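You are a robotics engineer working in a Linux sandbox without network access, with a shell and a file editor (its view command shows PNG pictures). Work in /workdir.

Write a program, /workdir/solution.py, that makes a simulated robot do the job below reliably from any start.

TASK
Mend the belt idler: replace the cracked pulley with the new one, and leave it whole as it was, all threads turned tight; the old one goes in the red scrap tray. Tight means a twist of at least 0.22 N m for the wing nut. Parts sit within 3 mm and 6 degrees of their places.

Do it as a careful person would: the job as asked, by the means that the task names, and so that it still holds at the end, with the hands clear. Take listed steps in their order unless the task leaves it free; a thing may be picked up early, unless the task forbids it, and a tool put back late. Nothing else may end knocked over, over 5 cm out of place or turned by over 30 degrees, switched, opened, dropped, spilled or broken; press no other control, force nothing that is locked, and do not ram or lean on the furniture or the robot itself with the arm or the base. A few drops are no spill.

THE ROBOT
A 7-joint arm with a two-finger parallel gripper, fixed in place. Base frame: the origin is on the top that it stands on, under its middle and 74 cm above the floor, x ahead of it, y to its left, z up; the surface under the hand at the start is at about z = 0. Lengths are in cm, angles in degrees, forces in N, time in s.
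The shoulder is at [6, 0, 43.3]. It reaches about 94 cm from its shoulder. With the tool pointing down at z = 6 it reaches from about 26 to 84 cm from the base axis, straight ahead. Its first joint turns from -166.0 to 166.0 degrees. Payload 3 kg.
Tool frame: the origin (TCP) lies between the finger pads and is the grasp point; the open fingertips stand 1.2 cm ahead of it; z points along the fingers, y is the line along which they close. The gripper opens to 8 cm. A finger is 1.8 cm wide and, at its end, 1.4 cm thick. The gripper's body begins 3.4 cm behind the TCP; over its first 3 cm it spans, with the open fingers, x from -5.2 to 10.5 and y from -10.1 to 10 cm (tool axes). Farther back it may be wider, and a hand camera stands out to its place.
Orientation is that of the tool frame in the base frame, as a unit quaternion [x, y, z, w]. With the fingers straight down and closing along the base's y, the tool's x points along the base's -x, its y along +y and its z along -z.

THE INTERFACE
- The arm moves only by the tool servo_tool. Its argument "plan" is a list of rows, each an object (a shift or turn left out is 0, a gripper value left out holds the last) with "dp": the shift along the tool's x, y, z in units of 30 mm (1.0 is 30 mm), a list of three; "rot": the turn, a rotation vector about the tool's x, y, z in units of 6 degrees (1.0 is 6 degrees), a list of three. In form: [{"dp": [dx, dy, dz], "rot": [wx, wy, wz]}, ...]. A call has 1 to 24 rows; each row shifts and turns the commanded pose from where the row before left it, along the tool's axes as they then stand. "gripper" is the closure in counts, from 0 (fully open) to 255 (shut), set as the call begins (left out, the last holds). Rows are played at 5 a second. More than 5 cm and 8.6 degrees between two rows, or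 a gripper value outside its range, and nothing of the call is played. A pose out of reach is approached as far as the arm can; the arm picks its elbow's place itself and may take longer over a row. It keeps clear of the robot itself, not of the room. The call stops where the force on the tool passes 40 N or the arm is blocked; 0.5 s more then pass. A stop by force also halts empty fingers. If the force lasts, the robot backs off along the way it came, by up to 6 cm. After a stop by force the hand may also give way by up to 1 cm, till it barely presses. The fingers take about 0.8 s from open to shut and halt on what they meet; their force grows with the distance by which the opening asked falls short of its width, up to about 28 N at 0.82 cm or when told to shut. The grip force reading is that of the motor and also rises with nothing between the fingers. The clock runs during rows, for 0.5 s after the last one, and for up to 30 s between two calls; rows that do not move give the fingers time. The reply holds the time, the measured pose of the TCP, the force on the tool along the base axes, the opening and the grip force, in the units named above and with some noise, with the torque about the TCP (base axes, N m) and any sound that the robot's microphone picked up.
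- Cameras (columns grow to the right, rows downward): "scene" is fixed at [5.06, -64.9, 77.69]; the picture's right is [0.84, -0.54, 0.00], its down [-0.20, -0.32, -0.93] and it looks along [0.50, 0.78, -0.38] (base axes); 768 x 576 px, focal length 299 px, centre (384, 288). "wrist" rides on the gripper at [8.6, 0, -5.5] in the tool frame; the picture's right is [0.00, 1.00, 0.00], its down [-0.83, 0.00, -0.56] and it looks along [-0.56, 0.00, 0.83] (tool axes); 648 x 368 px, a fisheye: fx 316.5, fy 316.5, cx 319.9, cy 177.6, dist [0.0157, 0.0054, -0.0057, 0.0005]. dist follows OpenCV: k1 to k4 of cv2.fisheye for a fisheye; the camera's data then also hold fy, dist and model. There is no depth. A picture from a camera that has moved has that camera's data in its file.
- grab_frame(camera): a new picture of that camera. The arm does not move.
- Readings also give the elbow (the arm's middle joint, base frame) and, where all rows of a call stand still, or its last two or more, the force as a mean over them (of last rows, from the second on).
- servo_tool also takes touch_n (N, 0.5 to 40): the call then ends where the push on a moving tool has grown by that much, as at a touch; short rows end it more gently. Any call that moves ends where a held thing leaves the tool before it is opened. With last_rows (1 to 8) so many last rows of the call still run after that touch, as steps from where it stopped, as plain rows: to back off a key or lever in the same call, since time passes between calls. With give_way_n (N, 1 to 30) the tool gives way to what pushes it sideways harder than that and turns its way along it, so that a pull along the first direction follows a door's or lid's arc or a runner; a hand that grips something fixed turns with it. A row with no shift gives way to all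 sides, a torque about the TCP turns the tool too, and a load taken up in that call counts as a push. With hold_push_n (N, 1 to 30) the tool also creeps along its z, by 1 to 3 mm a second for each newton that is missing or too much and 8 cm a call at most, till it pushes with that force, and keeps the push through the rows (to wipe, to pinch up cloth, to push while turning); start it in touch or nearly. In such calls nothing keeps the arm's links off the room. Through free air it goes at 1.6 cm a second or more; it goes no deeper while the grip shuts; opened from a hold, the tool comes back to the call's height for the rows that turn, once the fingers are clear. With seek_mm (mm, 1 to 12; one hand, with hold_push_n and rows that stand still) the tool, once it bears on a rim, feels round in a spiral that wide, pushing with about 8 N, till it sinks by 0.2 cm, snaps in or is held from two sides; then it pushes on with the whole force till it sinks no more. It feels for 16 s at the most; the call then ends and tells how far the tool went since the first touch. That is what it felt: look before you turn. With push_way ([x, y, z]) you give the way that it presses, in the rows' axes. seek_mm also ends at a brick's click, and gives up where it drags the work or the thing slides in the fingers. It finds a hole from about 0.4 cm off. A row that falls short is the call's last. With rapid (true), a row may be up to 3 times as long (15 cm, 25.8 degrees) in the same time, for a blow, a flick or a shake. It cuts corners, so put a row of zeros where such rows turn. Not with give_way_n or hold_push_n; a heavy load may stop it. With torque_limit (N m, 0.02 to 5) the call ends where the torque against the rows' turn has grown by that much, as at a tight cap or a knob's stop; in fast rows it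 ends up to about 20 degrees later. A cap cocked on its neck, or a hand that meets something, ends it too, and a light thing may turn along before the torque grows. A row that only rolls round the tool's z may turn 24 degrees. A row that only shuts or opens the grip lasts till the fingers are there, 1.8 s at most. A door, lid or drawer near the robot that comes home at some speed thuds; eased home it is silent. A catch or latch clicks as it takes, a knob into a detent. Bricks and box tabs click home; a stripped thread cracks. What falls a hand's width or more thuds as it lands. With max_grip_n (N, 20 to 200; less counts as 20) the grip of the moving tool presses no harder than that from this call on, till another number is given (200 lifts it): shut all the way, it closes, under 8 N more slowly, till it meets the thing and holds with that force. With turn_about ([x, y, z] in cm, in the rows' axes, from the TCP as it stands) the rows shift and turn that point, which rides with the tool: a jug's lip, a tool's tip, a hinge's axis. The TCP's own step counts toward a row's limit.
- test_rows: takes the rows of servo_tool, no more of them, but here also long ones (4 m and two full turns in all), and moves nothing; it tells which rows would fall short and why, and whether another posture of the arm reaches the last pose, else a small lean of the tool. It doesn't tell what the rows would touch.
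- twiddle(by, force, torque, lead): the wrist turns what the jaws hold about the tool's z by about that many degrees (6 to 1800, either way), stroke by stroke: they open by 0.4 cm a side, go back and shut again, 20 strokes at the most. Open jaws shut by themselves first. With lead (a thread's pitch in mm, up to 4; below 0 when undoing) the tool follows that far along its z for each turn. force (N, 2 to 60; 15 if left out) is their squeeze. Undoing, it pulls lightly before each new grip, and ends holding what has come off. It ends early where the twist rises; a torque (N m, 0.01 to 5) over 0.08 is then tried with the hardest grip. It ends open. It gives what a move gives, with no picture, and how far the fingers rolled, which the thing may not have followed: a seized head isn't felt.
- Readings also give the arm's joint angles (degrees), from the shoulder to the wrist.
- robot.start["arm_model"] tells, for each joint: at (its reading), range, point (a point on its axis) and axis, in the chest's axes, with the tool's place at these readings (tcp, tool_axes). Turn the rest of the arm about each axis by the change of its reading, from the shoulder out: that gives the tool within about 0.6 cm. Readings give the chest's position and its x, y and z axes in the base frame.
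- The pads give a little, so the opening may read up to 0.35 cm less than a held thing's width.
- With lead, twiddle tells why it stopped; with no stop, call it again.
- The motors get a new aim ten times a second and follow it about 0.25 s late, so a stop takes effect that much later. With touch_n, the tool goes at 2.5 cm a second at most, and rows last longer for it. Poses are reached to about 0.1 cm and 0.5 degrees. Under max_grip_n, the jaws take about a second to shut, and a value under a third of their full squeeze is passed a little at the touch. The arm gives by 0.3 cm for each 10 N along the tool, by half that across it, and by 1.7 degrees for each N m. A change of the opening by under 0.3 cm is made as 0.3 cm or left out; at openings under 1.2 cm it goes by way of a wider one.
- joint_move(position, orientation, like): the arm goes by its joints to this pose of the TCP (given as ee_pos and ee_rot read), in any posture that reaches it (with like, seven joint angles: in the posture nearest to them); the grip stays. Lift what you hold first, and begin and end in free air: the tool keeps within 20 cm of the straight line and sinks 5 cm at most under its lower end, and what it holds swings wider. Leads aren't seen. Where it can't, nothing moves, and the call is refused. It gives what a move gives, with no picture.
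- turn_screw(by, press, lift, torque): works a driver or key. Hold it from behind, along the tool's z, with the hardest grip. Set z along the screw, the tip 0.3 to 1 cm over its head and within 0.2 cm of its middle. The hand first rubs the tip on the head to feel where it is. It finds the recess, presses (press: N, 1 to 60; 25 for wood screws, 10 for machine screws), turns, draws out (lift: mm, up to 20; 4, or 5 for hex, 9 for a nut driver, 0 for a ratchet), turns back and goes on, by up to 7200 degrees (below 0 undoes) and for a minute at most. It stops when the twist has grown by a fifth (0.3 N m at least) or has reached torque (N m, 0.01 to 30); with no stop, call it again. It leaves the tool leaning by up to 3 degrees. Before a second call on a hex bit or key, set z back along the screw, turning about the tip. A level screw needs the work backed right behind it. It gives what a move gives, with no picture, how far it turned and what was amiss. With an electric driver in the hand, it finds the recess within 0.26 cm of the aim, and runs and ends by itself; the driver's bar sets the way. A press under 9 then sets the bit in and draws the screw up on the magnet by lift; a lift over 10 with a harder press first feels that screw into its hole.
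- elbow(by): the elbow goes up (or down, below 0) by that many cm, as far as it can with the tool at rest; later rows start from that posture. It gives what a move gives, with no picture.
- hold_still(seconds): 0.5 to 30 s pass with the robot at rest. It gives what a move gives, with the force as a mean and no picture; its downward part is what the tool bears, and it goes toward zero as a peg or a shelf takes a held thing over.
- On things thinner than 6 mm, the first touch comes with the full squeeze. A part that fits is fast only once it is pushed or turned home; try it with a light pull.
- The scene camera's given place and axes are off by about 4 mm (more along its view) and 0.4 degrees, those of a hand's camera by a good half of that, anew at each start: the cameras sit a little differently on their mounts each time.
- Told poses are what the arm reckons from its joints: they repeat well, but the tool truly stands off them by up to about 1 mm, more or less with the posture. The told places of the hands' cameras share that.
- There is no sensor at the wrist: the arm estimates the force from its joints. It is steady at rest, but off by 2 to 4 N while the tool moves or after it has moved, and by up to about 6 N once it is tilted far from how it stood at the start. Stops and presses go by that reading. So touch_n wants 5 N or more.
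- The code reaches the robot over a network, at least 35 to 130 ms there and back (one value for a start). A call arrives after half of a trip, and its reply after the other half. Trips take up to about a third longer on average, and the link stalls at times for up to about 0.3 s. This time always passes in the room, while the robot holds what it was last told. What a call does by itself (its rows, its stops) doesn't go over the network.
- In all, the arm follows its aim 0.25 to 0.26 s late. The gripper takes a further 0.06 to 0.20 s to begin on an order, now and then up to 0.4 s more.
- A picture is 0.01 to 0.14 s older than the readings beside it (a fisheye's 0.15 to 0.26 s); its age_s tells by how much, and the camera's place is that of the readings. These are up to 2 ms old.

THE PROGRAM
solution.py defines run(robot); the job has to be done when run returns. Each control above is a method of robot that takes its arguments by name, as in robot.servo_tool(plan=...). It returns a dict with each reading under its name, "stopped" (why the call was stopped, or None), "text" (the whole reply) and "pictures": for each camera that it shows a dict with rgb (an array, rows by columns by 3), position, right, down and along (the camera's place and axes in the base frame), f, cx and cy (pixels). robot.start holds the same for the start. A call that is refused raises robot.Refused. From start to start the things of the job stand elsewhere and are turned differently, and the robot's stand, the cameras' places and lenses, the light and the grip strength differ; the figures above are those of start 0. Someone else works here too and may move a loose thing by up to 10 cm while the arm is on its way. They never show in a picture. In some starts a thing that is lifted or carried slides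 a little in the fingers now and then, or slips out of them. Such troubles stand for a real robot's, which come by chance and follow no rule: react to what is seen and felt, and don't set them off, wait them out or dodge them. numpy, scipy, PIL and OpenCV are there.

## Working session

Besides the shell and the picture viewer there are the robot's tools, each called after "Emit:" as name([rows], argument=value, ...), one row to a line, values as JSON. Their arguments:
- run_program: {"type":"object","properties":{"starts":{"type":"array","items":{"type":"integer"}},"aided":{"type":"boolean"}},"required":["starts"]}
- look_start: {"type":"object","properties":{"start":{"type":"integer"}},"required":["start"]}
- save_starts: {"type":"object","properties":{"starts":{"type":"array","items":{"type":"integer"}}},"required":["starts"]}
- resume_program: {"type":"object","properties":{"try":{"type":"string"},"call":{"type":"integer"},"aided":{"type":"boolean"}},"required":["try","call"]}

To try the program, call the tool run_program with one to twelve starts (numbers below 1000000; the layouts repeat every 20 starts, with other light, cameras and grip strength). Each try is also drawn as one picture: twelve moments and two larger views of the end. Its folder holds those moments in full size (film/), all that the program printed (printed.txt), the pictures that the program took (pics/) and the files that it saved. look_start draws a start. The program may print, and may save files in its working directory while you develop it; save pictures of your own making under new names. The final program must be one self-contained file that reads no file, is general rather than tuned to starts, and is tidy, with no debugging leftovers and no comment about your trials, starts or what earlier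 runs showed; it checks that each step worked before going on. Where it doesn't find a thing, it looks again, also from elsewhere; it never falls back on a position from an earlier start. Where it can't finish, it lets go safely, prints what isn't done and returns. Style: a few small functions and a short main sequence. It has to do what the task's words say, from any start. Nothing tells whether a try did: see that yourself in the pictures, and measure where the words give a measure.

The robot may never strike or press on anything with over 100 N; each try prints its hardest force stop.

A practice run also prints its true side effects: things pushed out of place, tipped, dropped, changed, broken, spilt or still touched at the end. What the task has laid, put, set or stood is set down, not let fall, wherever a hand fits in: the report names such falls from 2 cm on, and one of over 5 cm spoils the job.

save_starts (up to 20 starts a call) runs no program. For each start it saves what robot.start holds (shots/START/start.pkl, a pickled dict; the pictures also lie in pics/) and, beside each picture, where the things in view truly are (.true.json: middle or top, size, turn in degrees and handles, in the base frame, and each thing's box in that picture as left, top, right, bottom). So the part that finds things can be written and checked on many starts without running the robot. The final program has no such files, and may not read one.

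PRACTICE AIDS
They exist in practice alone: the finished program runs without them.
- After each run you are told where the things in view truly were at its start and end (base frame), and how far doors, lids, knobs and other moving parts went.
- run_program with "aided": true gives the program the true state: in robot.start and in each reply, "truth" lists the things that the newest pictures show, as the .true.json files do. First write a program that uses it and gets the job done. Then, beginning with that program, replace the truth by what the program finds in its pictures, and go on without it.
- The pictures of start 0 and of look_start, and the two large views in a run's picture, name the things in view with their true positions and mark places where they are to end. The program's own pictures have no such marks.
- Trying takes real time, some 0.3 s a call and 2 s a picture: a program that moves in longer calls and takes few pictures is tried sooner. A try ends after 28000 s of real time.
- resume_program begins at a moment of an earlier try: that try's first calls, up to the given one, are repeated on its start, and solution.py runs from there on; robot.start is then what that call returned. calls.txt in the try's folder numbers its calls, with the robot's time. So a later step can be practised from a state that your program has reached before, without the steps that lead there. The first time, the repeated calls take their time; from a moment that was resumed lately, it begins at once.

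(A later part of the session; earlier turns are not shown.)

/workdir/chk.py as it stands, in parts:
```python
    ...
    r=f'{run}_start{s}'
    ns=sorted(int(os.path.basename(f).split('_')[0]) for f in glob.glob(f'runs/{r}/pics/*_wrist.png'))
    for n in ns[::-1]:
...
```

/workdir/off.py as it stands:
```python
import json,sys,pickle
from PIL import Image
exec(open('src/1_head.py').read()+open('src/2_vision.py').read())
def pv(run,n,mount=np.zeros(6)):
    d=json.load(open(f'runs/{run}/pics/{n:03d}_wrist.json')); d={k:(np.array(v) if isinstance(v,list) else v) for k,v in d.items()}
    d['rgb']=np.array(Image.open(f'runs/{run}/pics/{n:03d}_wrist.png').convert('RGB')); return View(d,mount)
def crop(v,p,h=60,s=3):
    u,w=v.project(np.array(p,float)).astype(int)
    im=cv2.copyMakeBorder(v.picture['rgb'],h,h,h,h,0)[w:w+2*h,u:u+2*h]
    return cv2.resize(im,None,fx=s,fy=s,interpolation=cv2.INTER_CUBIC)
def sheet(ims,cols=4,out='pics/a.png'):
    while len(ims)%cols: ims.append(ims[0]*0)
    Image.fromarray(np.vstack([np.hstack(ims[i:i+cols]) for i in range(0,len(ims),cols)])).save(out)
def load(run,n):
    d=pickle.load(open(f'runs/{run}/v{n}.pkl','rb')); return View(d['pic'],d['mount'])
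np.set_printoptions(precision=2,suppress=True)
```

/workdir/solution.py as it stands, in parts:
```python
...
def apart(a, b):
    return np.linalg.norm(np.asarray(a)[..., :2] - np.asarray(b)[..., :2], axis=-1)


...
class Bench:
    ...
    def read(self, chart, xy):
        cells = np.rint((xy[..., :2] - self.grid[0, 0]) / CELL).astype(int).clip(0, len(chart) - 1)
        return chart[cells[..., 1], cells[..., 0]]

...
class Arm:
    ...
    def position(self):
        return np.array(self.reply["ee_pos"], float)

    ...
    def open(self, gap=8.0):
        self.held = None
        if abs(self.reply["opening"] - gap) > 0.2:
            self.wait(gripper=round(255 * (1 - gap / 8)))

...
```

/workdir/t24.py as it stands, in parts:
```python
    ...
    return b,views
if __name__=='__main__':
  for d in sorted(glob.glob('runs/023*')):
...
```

Emit:
run_program(starts=[240,241,242,243,244,245,246,247,248,249])

```text
start 240: the program ran to its end; ended at 643 s after 411 calls; force stops 0; side effects: none; picture: runs/077_start240/film.png
truly, at the start (base frame, cm): new pulley middle [32.0, 9.5, 1.3], turned -173.0 degrees; spacer collar middle [56.5, 21.0, 6.6], turned 0.0 degrees; wing nut middle [56.5, 21.0, 8.4], turned 0.0 degrees; cracked pulley middle [56.5, 21.0, 4.7], turned 0.0 degrees; red scrap tray top [76.4, 12.1, 0.4], turned -24.0 degrees; ribbon reel middle [37.0, -11.0, 0.9], turned -9.0 degrees
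truly, at the end (base frame, cm): new pulley middle [56.5, 20.9, 4.7], turned 158.0 degrees; spacer collar middle [56.6, 21.0, 6.6], turned -1.0 degrees; wing nut middle [56.5, 21.0, 8.4], turned -165.0 degrees; cracked pulley middle [76.7, 12.1, 1.7], turned 30.0 degrees; red scrap tray top [76.4, 12.1, 0.4], turned -24.0 degrees; scrap tray middle [76.4, 12.1, 1.8], turned -24.0 degrees

start 241: the program ran to its end; ended at 649 s after 410 calls; force stops 0; side effects: none; picture: runs/077_start241/film.png
truly, at the start (base frame, cm): new pulley middle [6.2, 35.8, 1.3], turned -36.0 degrees; spacer collar middle [21.6, 51.3, 6.6], turned 45.0 degrees; wing nut middle [21.6, 51.3, 8.4], turned 45.0 degrees; cracked pulley middle [21.6, 51.3, 4.7], turned 45.0 degrees; red scrap tray top [43.2, 56.2, 0.4], turned 85.0 degrees; ribbon reel middle [30.4, 14.8, 0.9], turned 36.0 degrees; scrap tray middle [43.2, 56.2, 1.8], turned 85.0 degrees
truly, at the end (base frame, cm): new pulley middle [21.6, 51.3, 4.7], turned 128.0 degrees; spacer collar middle [21.6, 51.3, 6.6], turned 44.0 degrees; wing nut middle [21.6, 51.3, 8.4], turned 16.0 degrees; cracked pulley middle [43.3, 56.0, 1.7], turned 30.0 degrees; red scrap tray top [43.2, 56.2, 0.4], turned 85.0 degrees; scrap tray middle [43.2, 56.2, 1.8], turned 85.0 degrees; leaflet middle [1.8, 69.8, 13.3], turned 54.0 degrees

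start 242: the program ran to its end; ended at 687 s after 423 calls; force stops 0; side effects: none; picture: runs/077_start242/film.png
truly, at the start (base frame, cm): new pulley middle [27.3, -14.5, 1.3], turned 133.0 degrees; spacer collar middle [51.3, -14.5, 6.6], turned -45.0 degrees; wing nut middle [51.3, -14.5, 8.4], turned -45.0 degrees; cracked pulley middle [51.3, -14.5, 4.7], turned -45.0 degrees; red scrap tray top [71.8, -38.4, 0.4], turned -29.0 degrees; leaflet middle [71.8, 10.7, 13.3], turned -42.0 degrees
truly, at the end (base frame, cm): new pulley middle [51.3, -14.4, 4.7], turned 58.0 degrees; spacer collar middle [51.3, -14.5, 6.6], turned 105.0 degrees; wing nut middle [51.3, -14.5, 8.4], turned 101.0 degrees; cracked pulley middle [71.7, -38.1, 1.7], turned 30.0 degrees; red scrap tray top [71.8, -38.4, 0.4], turned -29.0 degrees; scrap tray middle [71.8, -38.4, 1.8], turned -29.0 degrees

start 243: the program ran to its end; ended at 708 s after 451 calls; force stops 0; side effects: none; picture: runs/077_start243/film.png
truly, at the start (base frame, cm): new pulley middle [15.5, 29.0, 1.3], turned 85.0 degrees; spacer collar middle [21.6, 51.3, 6.6], turned 45.0 degrees; wing nut middle [21.6, 51.3, 8.4], turned 45.0 degrees; cracked pulley middle [21.6, 51.3, 4.7], turned 45.0 degrees; red scrap tray top [45.4, 58.0, 0.4], turned 68.0 degrees; leaflet middle [-4.1, 69.6, 13.3], turned 30.0 degrees
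truly, at the end (base frame, cm): new pulley middle [21.6, 51.2, 4.7], turned -119.0 degrees; spacer collar middle [21.6, 51.3, 6.6], turned -74.0 degrees; wing nut middle [21.6, 51.3, 8.4], turned 18.0 degrees; cracked pulley middle [45.6, 58.1, 1.7], turned 15.0 degrees; red scrap tray top [45.4, 58.0, 0.4], turned 68.0 degrees; scrap tray middle [45.4, 58.0, 1.8], turned 68.0 degrees

start 244: the program ran to its end; ended at 675 s after 450 calls; force stops 0; side effects: none; picture: runs/077_start244/film.png
truly, at the start (base frame, cm): new pulley middle [46.3, 16.3, 1.3], turned -78.0 degrees; spacer collar middle [51.5, 26.0, 6.6], turned 0.0 degrees; wing nut middle [51.5, 26.0, 8.4], turned 0.0 degrees; cracked pulley middle [51.5, 26.0, 4.7], turned 0.0 degrees; red scrap tray top [81.6, 21.5, 0.4], turned 11.0 degrees; ribbon reel middle [32.0, -6.0, 0.9], turned -9.0 degrees
truly, at the end (base frame, cm): new pulley middle [51.6, 26.0, 4.7], turned -167.0 degrees; spacer collar middle [51.6, 26.0, 6.6], turned -2.0 degrees; wing nut middle [51.5, 26.0, 8.4], turned -64.0 degrees; cracked pulley middle [81.4, 20.7, 1.7], turned 74.0 degrees; red scrap tray top [81.6, 21.5, 0.4], turned 11.0 degrees; scrap tray middle [81.6, 21.5, 1.8], turned 11.0 degrees

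start 245: the program ran to its end; ended at 696 s after 442 calls; force stops 0; side effects: none; picture: runs/077_start245/film.png
truly, at the start (base frame, cm): new pulley middle [61.6, 34.7, 1.3], turned 173.0 degrees; spacer collar middle [51.5, 21.0, 6.6], turned 0.0 degrees; wing nut middle [51.5, 21.0, 8.4], turned 0.0 degrees; cracked pulley middle [51.5, 21.0, 4.7], turned 0.0 degrees; red scrap tray top [77.4, 35.0, 0.4], turned 7.0 degrees; leaflet middle [57.7, 57.4, 13.3], turned -2.0 degrees
truly, at the end (base frame, cm): new pulley middle [51.5, 21.1, 4.7], turned -7.0 degrees; spacer collar middle [51.5, 21.0, 6.6], turned -1.0 degrees; wing nut middle [51.5, 21.0, 8.4], turned 7.0 degrees; cracked pulley middle [77.0, 34.0, 1.7], turned 75.0 degrees; red scrap tray top [77.4, 35.0, 0.4], turned 7.0 degrees; scrap tray middle [77.4, 35.0, 1.8], turned 7.0 degrees; leaflet middle [57.7, 57.4, 13.3], turned -2.0 degrees; drum glide middle [96.7, 63.8, 1.2], turned 10.0 degrees; drum glide middle [102.0, 60.0, 1.2], turned 60.0 degrees; glide bin middle [102.0, 62.0, 2.3], turned 0.0 degrees

start 246: the program ran to its end; ended at 755 s after 464 calls; force stops 0; side effects: none; picture: runs/077_start246/film.png
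truly, at the start (base frame, cm): new pulley middle [37.0, 21.7, 1.3], turned 167.0 degrees; spacer collar middle [35.7, 44.2, 6.6], turned 45.0 degrees; wing nut middle [35.7, 44.2, 8.4], turned 45.0 degrees; cracked pulley middle [35.7, 44.2, 4.7], turned 45.0 degrees; red scrap tray top [56.0, 50.7, 0.4], turned 29.0 degrees; ribbon reel middle [44.5, 7.8, 0.9], turned 36.0 degrees
truly, at the end (base frame, cm): new pulley middle [35.8, 44.2, 4.7], turned 61.0 degrees; spacer collar middle [35.8, 44.3, 6.6], turned -19.0 degrees; wing nut middle [35.7, 44.2, 8.4], turned 59.0 degrees; cracked pulley middle [56.2, 50.6, 1.7], turned -24.0 degrees; red scrap tray top [56.0, 50.7, 0.4], turned 29.0 degrees; scrap tray middle [56.0, 50.7, 1.8], turned 29.0 degrees

start 247: the program ran to its end; ended at 673 s after 417 calls; force stops 0; side effects: none; picture: runs/077_start247/film.png
truly, at the start (base frame, cm): new pulley middle [62.0, 29.3, 1.3], turned -2.0 degrees; spacer collar middle [49.1, 12.4, 6.6], turned -135.0 degrees; wing nut middle [49.1, 12.4, 8.4], turned -135.0 degrees; cracked pulley middle [49.1, 12.4, 4.7], turned -135.0 degrees; red scrap tray top [40.4, -4.0, 0.4], turned -141.0 degrees; leaflet middle [68.2, -20.5, 13.3], turned -127.0 degrees; scrap tray middle [40.4, -4.0, 1.8], turned -141.0 degrees
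truly, at the end (base frame, cm): new pulley middle [49.2, 12.4, 4.7], turned -18.0 degrees; spacer collar middle [49.2, 12.4, 6.6], turned -135.0 degrees; wing nut middle [49.1, 12.4, 8.4], turned -169.0 degrees; cracked pulley middle [40.8, -3.8, 1.7], turned -75.0 degrees; red scrap tray top [40.4, -4.0, 0.4], turned -141.0 degrees; scrap tray middle [40.4, -4.0, 1.8], turned -141.0 degrees; leaflet middle [68.2, -20.5, 13.3], turned -127.0 degrees

start 248: the program ran to its end; ended at 684 s after 443 calls; force stops 0; side effects: none; picture: runs/077_start248/film.png
truly, at the start (base frame, cm): new pulley middle [27.6, 29.3, 1.3], turned 176.0 degrees; spacer collar middle [56.5, 26.0, 6.6], turned 0.0 degrees; wing nut middle [56.5, 26.0, 8.4], turned 0.0 degrees; cracked pulley middle [56.5, 26.0, 4.7], turned 0.0 degrees; red scrap tray top [74.0, 20.8, 0.4], turned -8.0 degrees; scrap tray middle [74.0, 20.8, 1.8], turned -8.0 degrees; ribbon reel middle [37.0, -6.0, 0.9], turned -9.0 degrees
truly, at the end (base frame, cm): new pulley middle [56.5, 25.9, 4.7], turned 67.0 degrees; spacer collar middle [56.5, 26.1, 6.6], turned -1.0 degrees; wing nut middle [56.5, 26.0, 8.4], turned -36.0 degrees; cracked pulley middle [74.0, 21.1, 1.7], turned 45.0 degrees; red scrap tray top [74.0, 20.8, 0.4], turned -8.0 degrees; scrap tray middle [74.0, 20.8, 1.8], turned -8.0 degrees; leaflet middle [61.4, 58.2, 13.3], turned -17.0 degrees

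start 249: the program ran to its end; ended at 649 s after 424 calls; force stops 0; side effects: none; picture: runs/077_start249/film.png
truly, at the start (base frame, cm): new pulley middle [51.2, 62.1, 1.3], turned -63.0 degrees; spacer collar middle [27.9, 33.6, 6.6], turned -135.0 degrees; wing nut middle [27.9, 33.6, 8.4], turned -135.0 degrees; cracked pulley middle [27.9, 33.6, 4.7], turned -135.0 degrees; red scrap tray top [7.0, 27.9, 0.4], turned -109.0 degrees; leaflet middle [49.0, 12.1, 13.3], turned -132.0 degrees
truly, at the end (base frame, cm): new pulley middle [28.0, 33.6, 4.7], turned -138.0 degrees; spacer collar middle [28.0, 33.6, 6.6], turned -136.0 degrees; wing nut middle [27.9, 33.6, 8.4], turned -170.0 degrees; cracked pulley middle [8.2, 30.7, 1.7], turned 105.0 degrees; red scrap tray top [7.0, 27.9, 0.4], turned -109.0 degrees; scrap tray middle [7.0, 27.9, 1.8], turned -109.0 degrees
```

```bash
cd /workdir && for s in $(seq 240 249); do echo "$s printed=$(wc -c < runs/077_start$s/printed.txt) same=$(cmp -s solution.py runs/077_start$s/solution.py && echo yes || echo no) pics=$(ls runs/077_start$s/pics/*wrist.png | wc -l)"; done; cp solution.py clean_v7.py; rm -rf src_v7; cp -r src src_v7; ls runs | tail -3
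```

```text
240 printed=0 same=yes pics=34
241 printed=0 same=yes pics=34
242 printed=0 same=yes pics=34
243 printed=0 same=yes pics=36
244 printed=0 same=yes pics=36
245 printed=0 same=yes pics=35
246 printed=0 same=yes pics=40
247 printed=0 same=yes pics=34
248 printed=0 same=yes pics=36
249 printed=0 same=yes pics=34
077_start247
077_start248
077_start249
```

Emit:
run_program(starts=[250,251,252,253,254,255,256,257,258,259])

```text
start 250: the program ran to its end; ended at 648 s after 421 calls; force stops 0; side effects: none; picture: runs/078_start250/film.png
truly, at the start (base frame, cm): new pulley middle [27.1, 19.7, 1.3], turned 153.0 degrees; spacer collar middle [51.5, 21.0, 6.6], turned 0.0 degrees; wing nut middle [51.5, 21.0, 8.4], turned 0.0 degrees; cracked pulley middle [51.5, 21.0, 4.7], turned 0.0 degrees; red scrap tray top [80.9, 20.0, 0.4], turned -19.0 degrees; leaflet middle [54.7, 47.4, 13.3], turned 4.0 degrees; ribbon reel middle [32.0, -11.0, 0.9], turned -9.0 degrees
truly, at the end (base frame, cm): new pulley middle [51.6, 21.0, 4.7], turned -13.0 degrees; spacer collar middle [51.6, 21.0, 6.6], turned -1.0 degrees; wing nut middle [51.5, 21.0, 8.4], turned -168.0 degrees; cracked pulley middle [80.6, 18.8, 1.7], turned 45.0 degrees; red scrap tray top [80.9, 20.0, 0.4], turned -19.0 degrees; scrap tray middle [80.9, 20.0, 1.8], turned -19.0 degrees; leaflet middle [54.7, 47.4, 13.3], turned 4.0 degrees

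start 251: the program ran to its end; ended at 643 s after 419 calls; force stops 0; side effects: none; picture: runs/078_start251/film.png
truly, at the start (base frame, cm): new pulley middle [40.1, 9.5, 1.3], turned -177.0 degrees; spacer collar middle [35.7, 37.1, 6.6], turned 45.0 degrees; wing nut middle [35.7, 37.1, 8.4], turned 45.0 degrees; cracked pulley middle [35.7, 37.1, 4.7], turned 45.0 degrees; red scrap tray top [60.3, 55.3, 0.4], turned 15.0 degrees; ribbon reel middle [44.5, 0.7, 0.9], turned 36.0 degrees
truly, at the end (base frame, cm): new pulley middle [35.7, 37.2, 4.7], turned 122.0 degrees; spacer collar middle [35.8, 37.2, 6.6], turned -60.0 degrees; wing nut middle [35.7, 37.1, 8.4], turned 16.0 degrees; cracked pulley middle [60.3, 54.5, 1.7], turned 90.0 degrees; red scrap tray top [60.3, 55.3, 0.4], turned 15.0 degrees; scrap tray middle [60.3, 55.3, 1.8], turned 15.0 degrees; leaflet middle [23.2, 63.9, 13.3], turned 58.0 degrees

start 252: the program ran to its end; ended at 696 s after 428 calls; force stops 0; side effects: none; picture: runs/078_start252/film.png
truly, at the start (base frame, cm): new pulley middle [49.1, -2.3, 1.3], turned -1.0 degrees; spacer collar middle [56.5, 16.0, 6.6], turned 0.0 degrees; wing nut middle [56.5, 16.0, 8.4], turned 0.0 degrees; cracked pulley middle [56.5, 16.0, 4.7], turned 0.0 degrees; red scrap tray top [84.6, 7.3, 0.4], turned -22.0 degrees; ribbon reel middle [37.0, -16.0, 0.9], turned -9.0 degrees
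truly, at the end (base frame, cm): new pulley middle [56.5, 16.0, 4.7], turned -92.0 degrees; spacer collar middle [56.6, 16.1, 6.6], turned -120.0 degrees; wing nut middle [56.5, 16.0, 8.4], turned -35.0 degrees; cracked pulley middle [84.1, 7.4, 1.7], turned 67.0 degrees; red scrap tray top [84.6, 7.3, 0.4], turned -22.0 degrees; scrap tray middle [84.6, 7.3, 1.8], turned -22.0 degrees

start 253: the program ran to its end; ended at 698 s after 427 calls; force stops 0; side effects: none; picture: runs/078_start253/film.png
truly, at the start (base frame, cm): new pulley middle [57.2, 10.1, 1.3], turned 137.0 degrees; spacer collar middle [56.5, 26.0, 6.6], turned 0.0 degrees; wing nut middle [56.5, 26.0, 8.4], turned 0.0 degrees; cracked pulley middle [56.5, 26.0, 4.7], turned 0.0 degrees; red scrap tray top [85.3, 19.8, 0.4], turned -27.0 degrees; leaflet middle [53.7, 62.6, 13.3], turned -5.0 degrees
truly, at the end (base frame, cm): new pulley middle [56.5, 26.0, 4.7], turned 66.0 degrees; spacer collar middle [56.6, 26.0, 6.6], turned 15.0 degrees; wing nut middle [56.5, 26.0, 8.4], turned -30.0 degrees; cracked pulley middle [83.2, 21.2, 1.7], turned 15.0 degrees; red scrap tray top [85.3, 19.8, 0.4], turned -27.0 degrees; scrap tray middle [85.3, 19.8, 1.8], turned -27.0 degrees

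start 254: the program ran to its end; ended at 686 s after 434 calls; force stops 0; side effects: none; picture: runs/078_start254/film.png
truly, at the start (base frame, cm): new pulley middle [3.0, 42.9, 1.3], turned 84.0 degrees; spacer collar middle [21.6, 58.3, 6.6], turned 45.0 degrees; wing nut middle [21.6, 58.3, 8.4], turned 45.0 degrees; cracked pulley middle [21.6, 58.3, 4.7], turned 45.0 degrees; red scrap tray top [35.9, 73.5, 0.4], turned 80.0 degrees; oil can middle [-46.0, 48.8, 7.9], turned 57.0 degrees
truly, at the end (base frame, cm): new pulley middle [21.5, 58.3, 4.7], turned -51.0 degrees; spacer collar middle [21.6, 58.4, 6.6], turned 51.0 degrees; wing nut middle [21.6, 58.3, 8.4], turned 53.0 degrees; cracked pulley middle [34.4, 73.0, 1.7], turned 14.0 degrees; red scrap tray top [35.9, 73.5, 0.4], turned 80.0 degrees; scrap tray middle [35.9, 73.5, 1.8], turned 80.0 degrees; leaflet middle [1.4, 80.5, 13.3], turned 54.0 degrees

start 255: the program ran to its end; ended at 654 s after 424 calls; force stops 0; side effects: none; picture: runs/078_start255/film.png
truly, at the start (base frame, cm): new pulley middle [57.7, 30.4, 1.3], turned -73.0 degrees; spacer collar middle [56.5, 21.0, 6.6], turned 0.0 degrees; wing nut middle [56.5, 21.0, 8.4], turned 0.0 degrees; cracked pulley middle [56.5, 21.0, 4.7], turned 0.0 degrees; red scrap tray top [78.5, 14.0, 0.4], turned 1.0 degrees; oil can middle [2.0, 62.0, 7.9], turned 12.0 degrees; leaflet middle [51.5, 48.2, 13.3], turned 7.0 degrees
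truly, at the end (base frame, cm): new pulley middle [56.6, 21.0, 4.7], turned -164.0 degrees; spacer collar middle [56.6, 21.0, 6.6], turned -31.0 degrees; wing nut middle [56.5, 21.0, 8.4], turned -171.0 degrees; cracked pulley middle [78.7, 13.9, 1.7], turned -60.0 degrees; red scrap tray top [78.5, 14.0, 0.4], turned 1.0 degrees; scrap tray middle [78.5, 14.0, 1.8], turned 1.0 degrees; leaflet middle [51.5, 48.2, 13.3], turned 7.0 degrees

start 256: the program ran to its end; ended at 724 s after 452 calls; force stops 0; side effects: none; picture: runs/078_start256/film.png
truly, at the start (base frame, cm): new pulley middle [28.7, -2.9, 1.3], turned 19.0 degrees; spacer collar middle [54.8, -18.0, 6.6], turned -45.0 degrees; wing nut middle [54.8, -18.0, 8.4], turned -45.0 degrees; cracked pulley middle [54.8, -18.0, 4.7], turned -45.0 degrees; red scrap tray top [68.8, -33.9, 0.4], turned -65.0 degrees; leaflet middle [69.8, 4.2, 13.3], turned -24.0 degrees; ribbon reel middle [18.4, -26.9, 0.9], turned -54.0 degrees; scrap tray middle [68.8, -33.9, 1.8], turned -65.0 degrees
truly, at the end (base frame, cm): new pulley middle [54.7, -18.0, 4.7], turned -71.0 degrees; spacer collar middle [54.9, -18.0, 6.6], turned -136.0 degrees; wing nut middle [54.8, -18.0, 8.4], turned -39.0 degrees; cracked pulley middle [69.0, -34.0, 1.7], turned 0.0 degrees; red scrap tray top [68.8, -33.9, 0.4], turned -65.0 degrees; scrap tray middle [68.8, -33.9, 1.8], turned -65.0 degrees; leaflet middle [69.8, 4.2, 13.3], turned -24.0 degrees

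start 257: the program ran to its end; ended at 877 s after 569 calls; force stops 0; side effects: none; picture: runs/078_start257/film.png
truly, at the start (base frame, cm): new pulley middle [36.6, 23.0, 1.3], turned 49.0 degrees; spacer collar middle [35.7, 44.2, 6.6], turned 45.0 degrees; wing nut middle [35.7, 44.2, 8.4], turned 45.0 degrees; cracked pulley middle [35.7, 44.2, 4.7], turned 45.0 degrees; red scrap tray top [59.6, 55.3, 0.4], turned 84.0 degrees; leaflet middle [8.3, 58.8, 13.3], turned 61.0 degrees; scrap tray middle [59.6, 55.3, 1.8], turned 84.0 degrees
truly, at the end (base frame, cm): new pulley middle [35.7, 44.2, 4.7], turned -103.0 degrees; spacer collar middle [35.7, 44.3, 6.6], turned 4.0 degrees; wing nut middle [35.7, 44.2, 8.4], turned 19.0 degrees; cracked pulley middle [58.7, 55.3, 1.7], turned 15.0 degrees; red scrap tray top [59.6, 55.3, 0.4], turned 84.0 degrees; scrap tray middle [59.6, 55.3, 1.8], turned 84.0 degrees

start 258: the program ran to its end; ended at 667 s after 414 calls; force stops 0; side effects: none; picture: runs/078_start258/film.png
truly, at the start (base frame, cm): new pulley middle [33.8, 18.1, 1.3], turned -169.0 degrees; spacer collar middle [56.5, 26.0, 6.6], turned 0.0 degrees; wing nut middle [56.5, 26.0, 8.4], turned 0.0 degrees; cracked pulley middle [56.5, 26.0, 4.7], turned 0.0 degrees; red scrap tray top [76.4, 23.1, 0.4], turned 39.0 degrees; leaflet middle [57.2, 54.4, 13.3], turned -14.0 degrees
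truly, at the end (base frame, cm): new pulley middle [56.6, 26.0, 4.7], turned 116.0 degrees; spacer collar middle [56.6, 26.0, 6.6], turned -31.0 degrees; wing nut middle [56.5, 26.0, 8.4], turned -166.0 degrees; cracked pulley middle [76.2, 22.9, 1.7], turned -15.0 degrees; red scrap tray top [76.4, 23.1, 0.4], turned 39.0 degrees; scrap tray middle [76.4, 23.1, 1.8], turned 39.0 degrees; leaflet middle [57.2, 54.4, 13.3], turned -14.0 degrees

start 259: the program ran to its end; ended at 644 s after 429 calls; force stops 0; side effects: none; picture: runs/078_start259/film.png
truly, at the start (base frame, cm): new pulley middle [27.1, 66.1, 1.3], turned 53.0 degrees; spacer collar middle [26.0, 43.5, 6.6], turned -90.0 degrees; wing nut middle [26.0, 43.5, 8.4], turned -90.0 degrees; cracked pulley middle [26.0, 43.5, 4.7], turned -90.0 degrees; red scrap tray top [26.8, 23.4, 0.4], turned -78.0 degrees; leaflet middle [57.0, 35.5, 13.3], turned -101.0 degrees; scrap tray middle [26.8, 23.4, 1.8], turned -78.0 degrees
truly, at the end (base frame, cm): new pulley middle [26.0, 43.5, 4.7], turned 23.0 degrees; spacer collar middle [26.0, 43.6, 6.6], turned -90.0 degrees; wing nut middle [26.0, 43.5, 8.4], turned 93.0 degrees; cracked pulley middle [26.6, 23.3, 1.7], turned -15.0 degrees; red scrap tray top [26.8, 23.4, 0.4], turned -78.0 degrees; scrap tray middle [26.8, 23.4, 1.8], turned -78.0 degrees; leaflet middle [57.0, 35.5, 13.3], turned -101.0 degrees
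```

```bash
cd /workdir && for s in $(seq 250 259); do echo "$s printed=$(wc -c < runs/078_start$s/printed.txt) same=$(cmp -s solution.py runs/078_start$s/solution.py && echo yes || echo no) pics=$(ls runs/078_start$s/pics/*wrist.png | wc -l)"; done
cat > seq.py <<'EOF'
exec(open('off.py').read())
import glob,os
def nums(r): return sorted(int(os.path.basename(f).split('_')[0]) for f in glob.glob(f'runs/{r}/pics/*_wrist.png'))
if __name__=='__main__':
    r=sys.argv[1]; ims=[]
    for n in nums(r)[int(sys.argv[3]):]:
        v=pv(r,n)
        if v.position[2]>30: continue
        im=cv2.resize(v.picture['rgb'][:300,124:524],(240,180),interpolation=cv2.INTER_AREA).copy()
        cv2.putText(im,str(n),(3,14),0,0.5,(255,255,0),1); ims.append(im)
    sheet(ims,6,sys.argv[2])
EOF
python3 seq.py 078_start257 pics/s257.png 12; python3 seq.py 077_start246 pics/s246.png 12
cat > fin.py <<'EOF'
exec(open('seq.py').read().split("if __name__")[0])
S={0:(56.5,21),1:(21.6,51.3),2:(51.3,-14.5),3:(21.6,51.3),4:(51.5,26),5:(51.5,21),6:(35.7,44.2),7:(49.1,12.4),8:(56.5,26),9:(27.9,33.6),10:(51.5,21),11:(35.7,37.1),12:(56.5,16),13:(56.5,26),14:(21.6,58.3),15:(56.5,21),16:(54.8,-18),17:(35.7,44.2),18:(56.5,26),19:(26,43.5)}
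ims=[]
for s in range(240,260):
    r=f"{'077' if s<250 else '078'}_start{s}"; stud=np.array(S[s%20])
    for n in nums(r)[::-1]:
        v=pv(r,n)
        if apart(v.position,stud)<10 and v.position[2]<20:
            im=crop(v,[*stud,7],85,1.5).copy(); cv2.putText(im,str(s),(3,16),0,0.6,(255,255,0),2); ims.append(im); break
sheet(ims,5,'pics/fin.png')
EOF
python3 fin.py
```

```text
250 printed=0 same=yes pics=34
251 printed=0 same=yes pics=36
252 printed=0 same=yes pics=34
253 printed=0 same=yes pics=34
254 printed=0 same=yes pics=36
255 printed=0 same=yes pics=35
256 printed=0 same=yes pics=36
257 printed=0 same=yes pics=49
258 printed=0 same=yes pics=35
259 printed=0 same=yes pics=36
```

View /workdir/pics/fin.png

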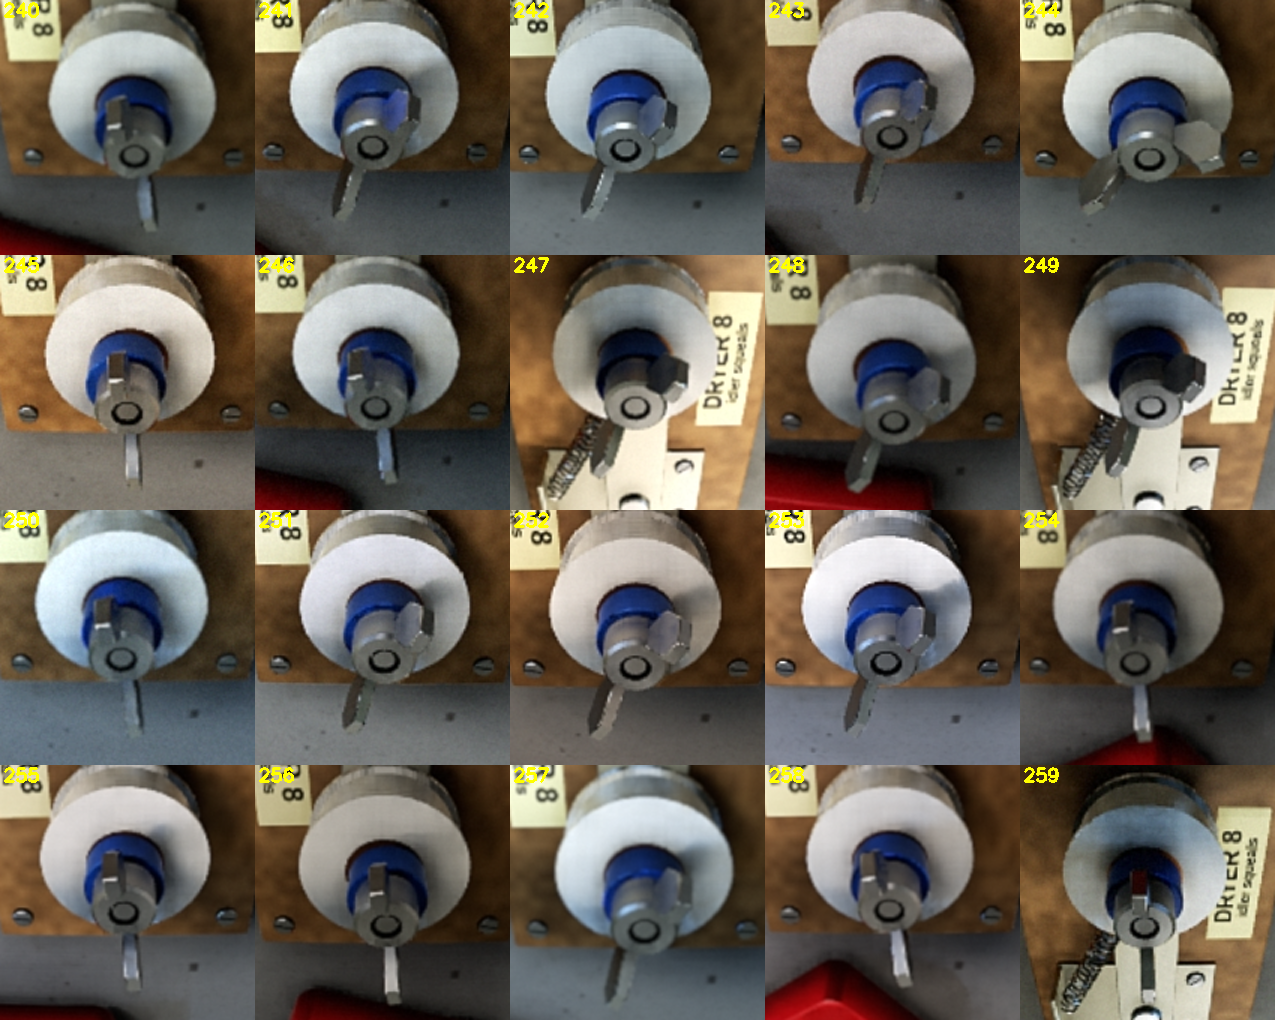

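View /workdir/pics/s257.png

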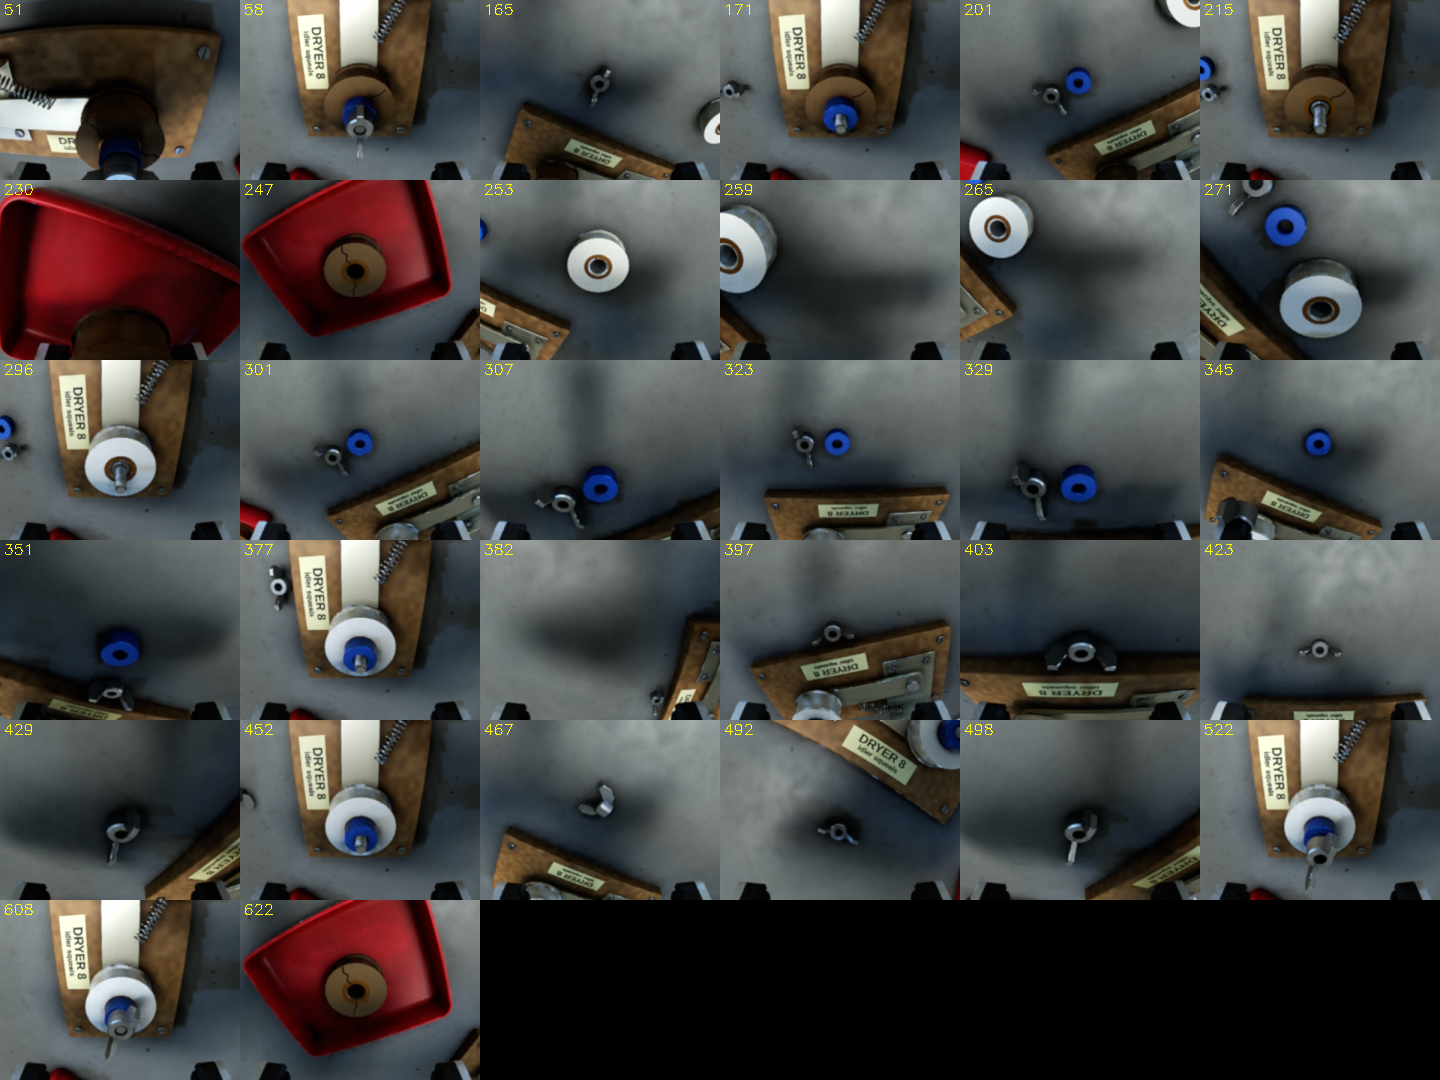

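View /workdir/pics/s246.png

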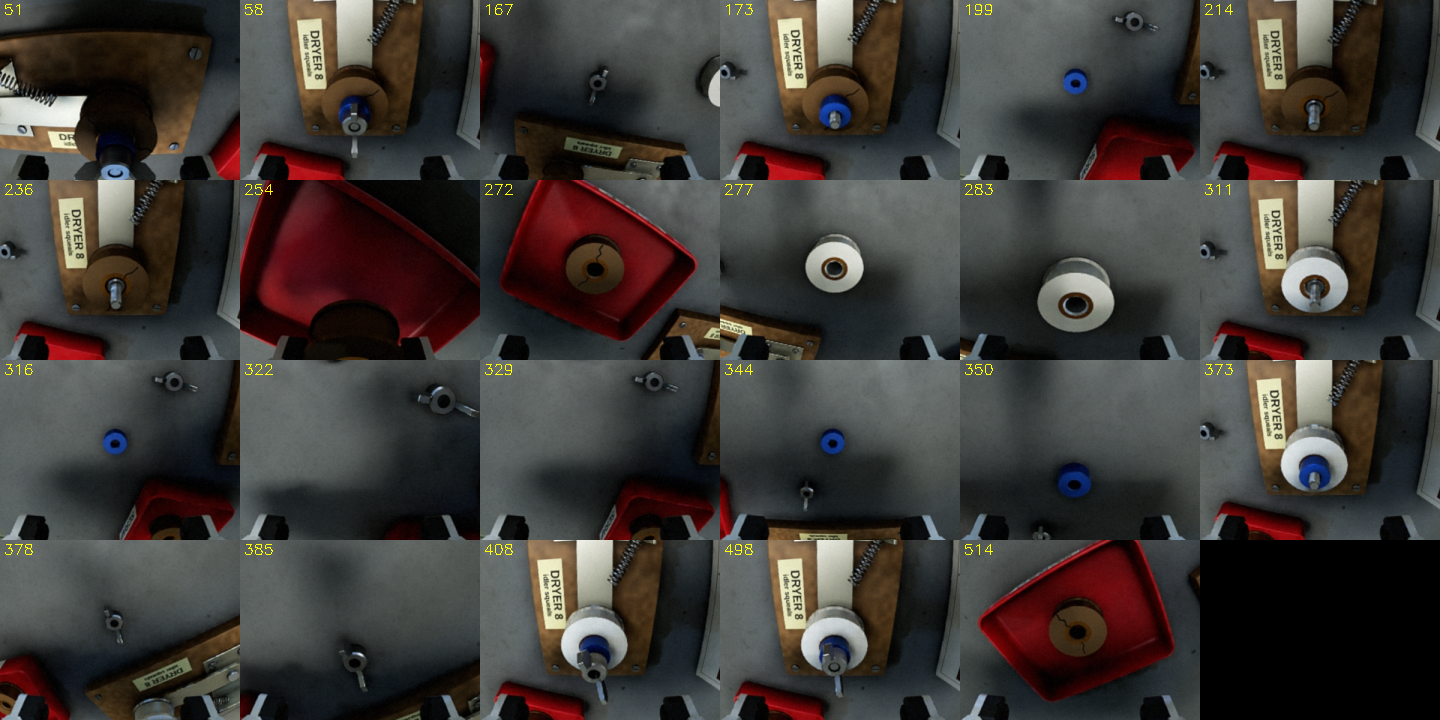

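```bash
cd /workdir && cat > seq2.py <<'EOF'
exec(open('seq.py').read().split("if __name__")[0])
for out,starts in (('pics/sA.png',(243,244,245,248,251)),('pics/sB.png',(254,255,256,258,259))):
    ims=[]
    for s in starts:
        r=f"{'077' if s<250 else '078'}_start{s}"; row=[]
        for n in nums(r):
            v=pv(r,n)
            if v.position[2]>30 or n<120: continue
            im=cv2.resize(v.picture['rgb'][:320,124:524],(150,120),interpolation=cv2.INTER_AREA).copy()
            cv2.putText(im,f'{s}:{n}',(3,12),0,0.4,(255,255,0),1); row.append(im)
        while len(row)%10: row.append(row[0]*0)
        ims+=row
    sheet(ims,10,out)
EOF
python3 seq2.py
```

```text
(no output)
```

View /workdir/pics/sA.png

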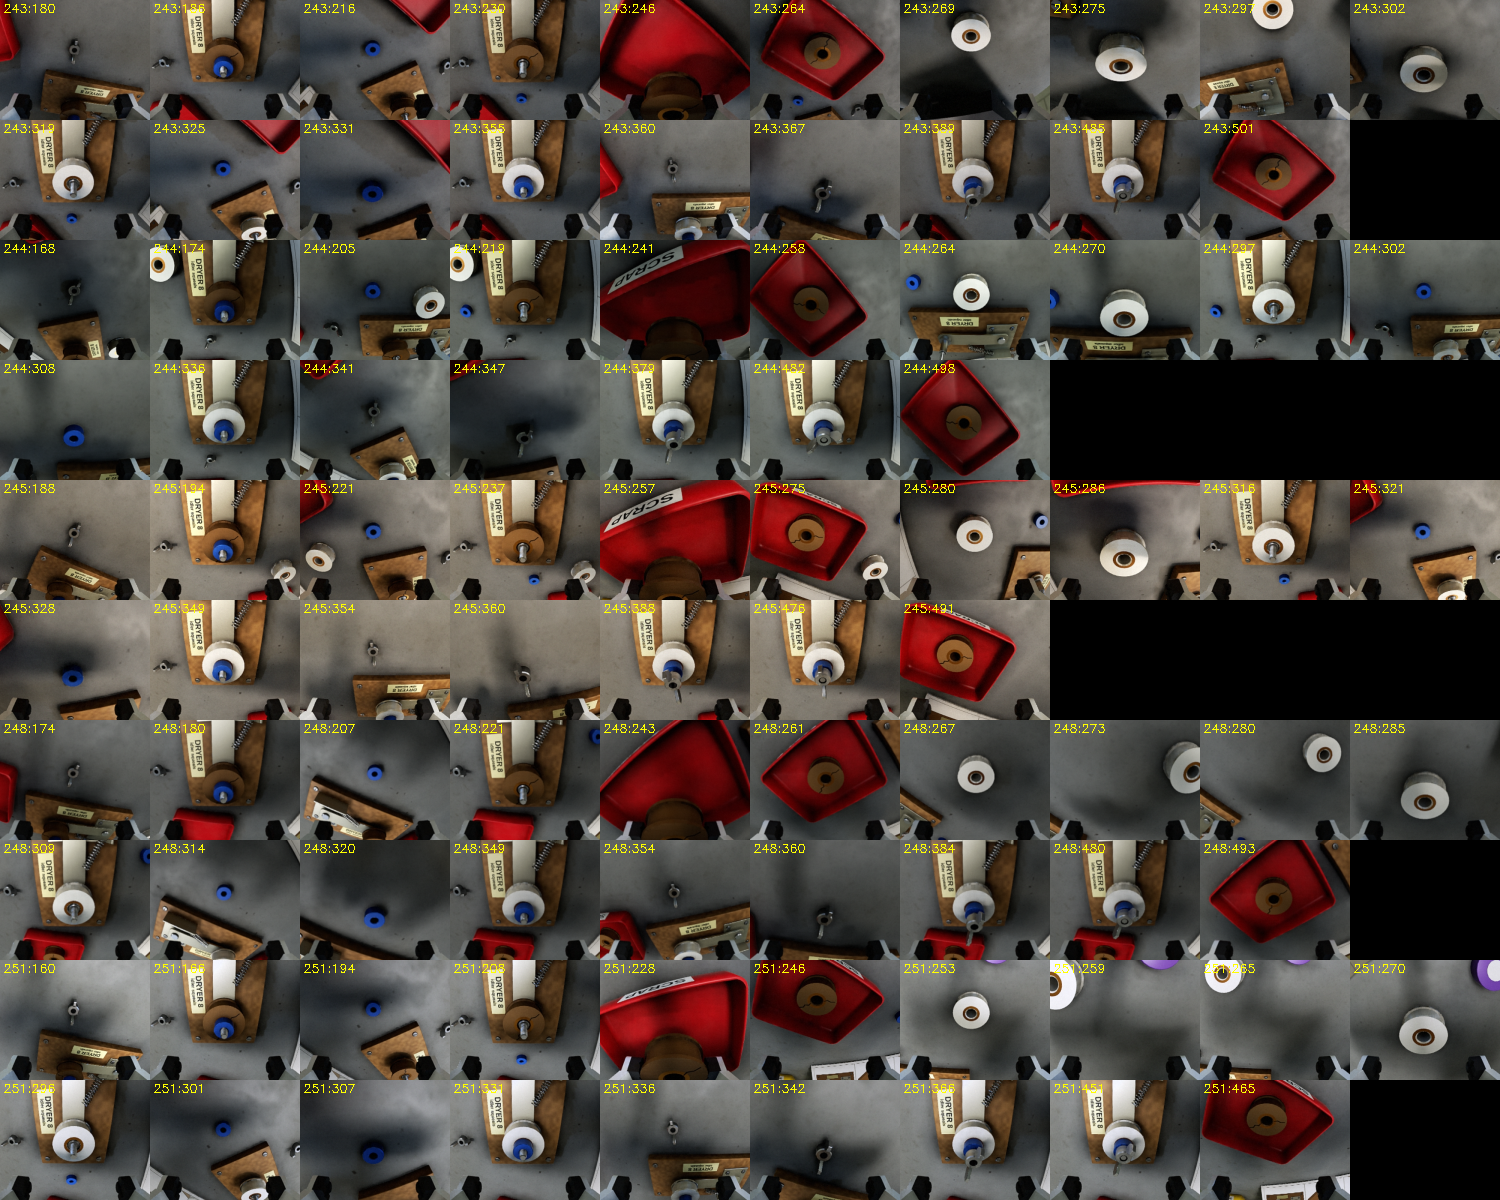

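View /workdir/pics/sB.png

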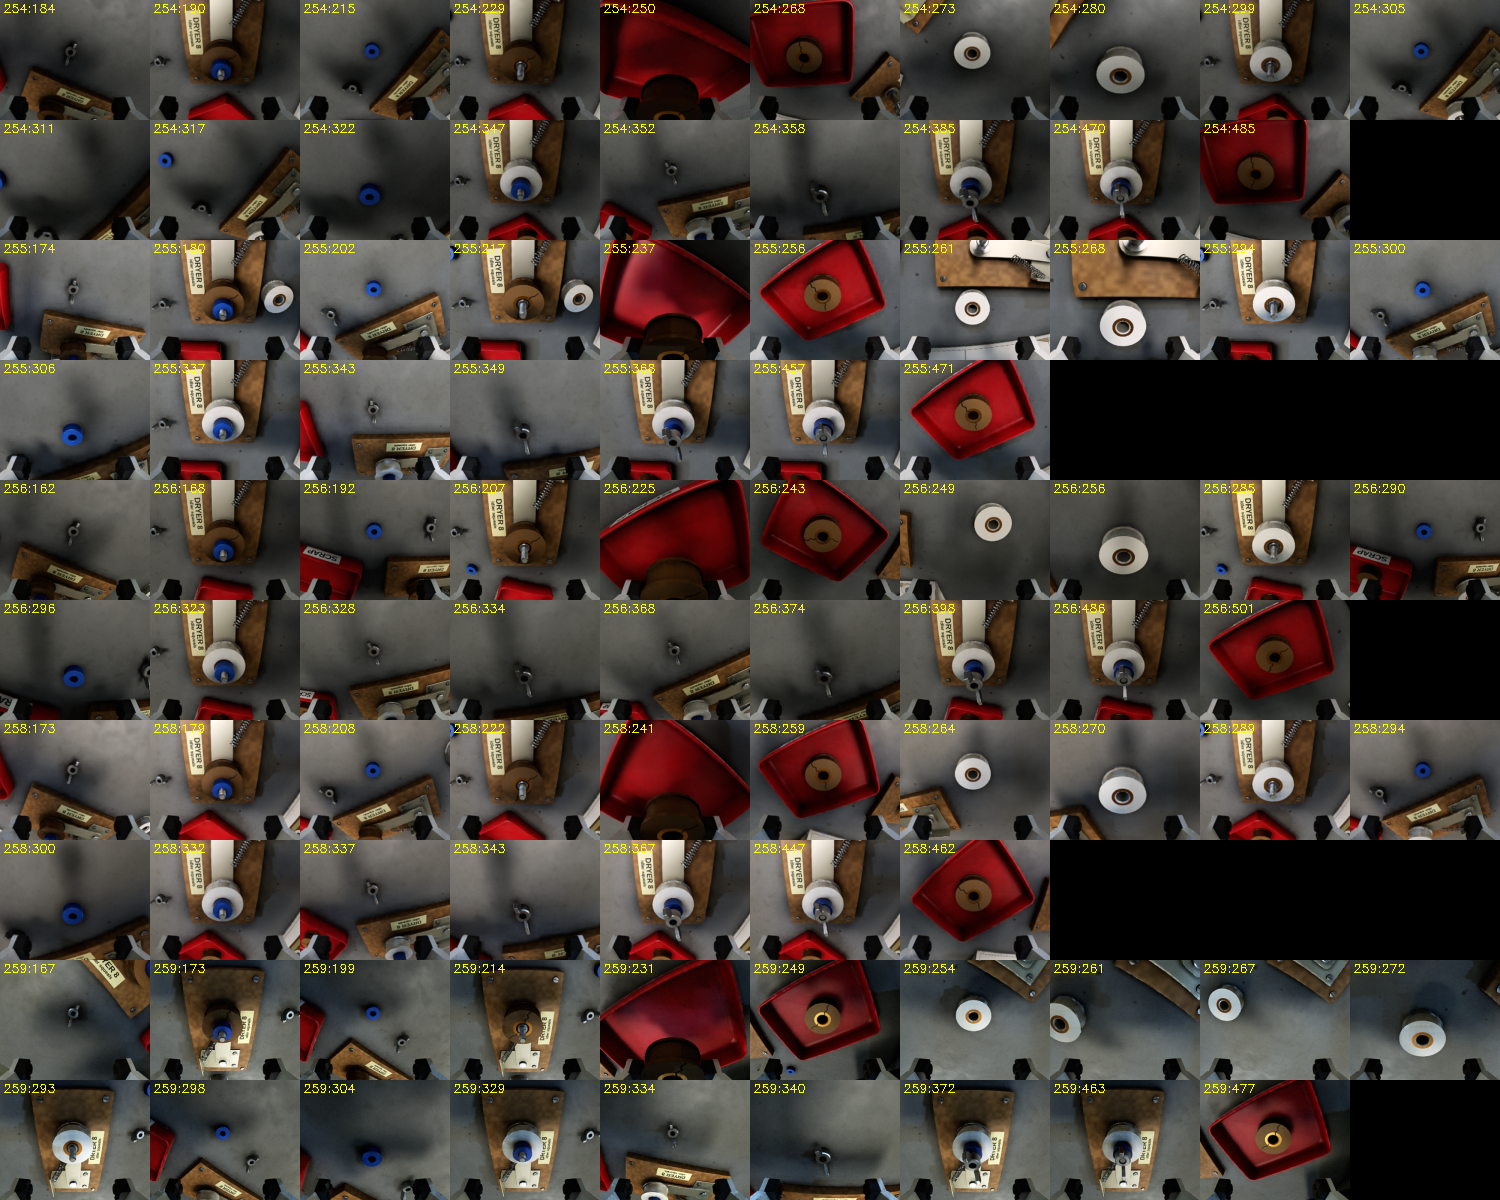

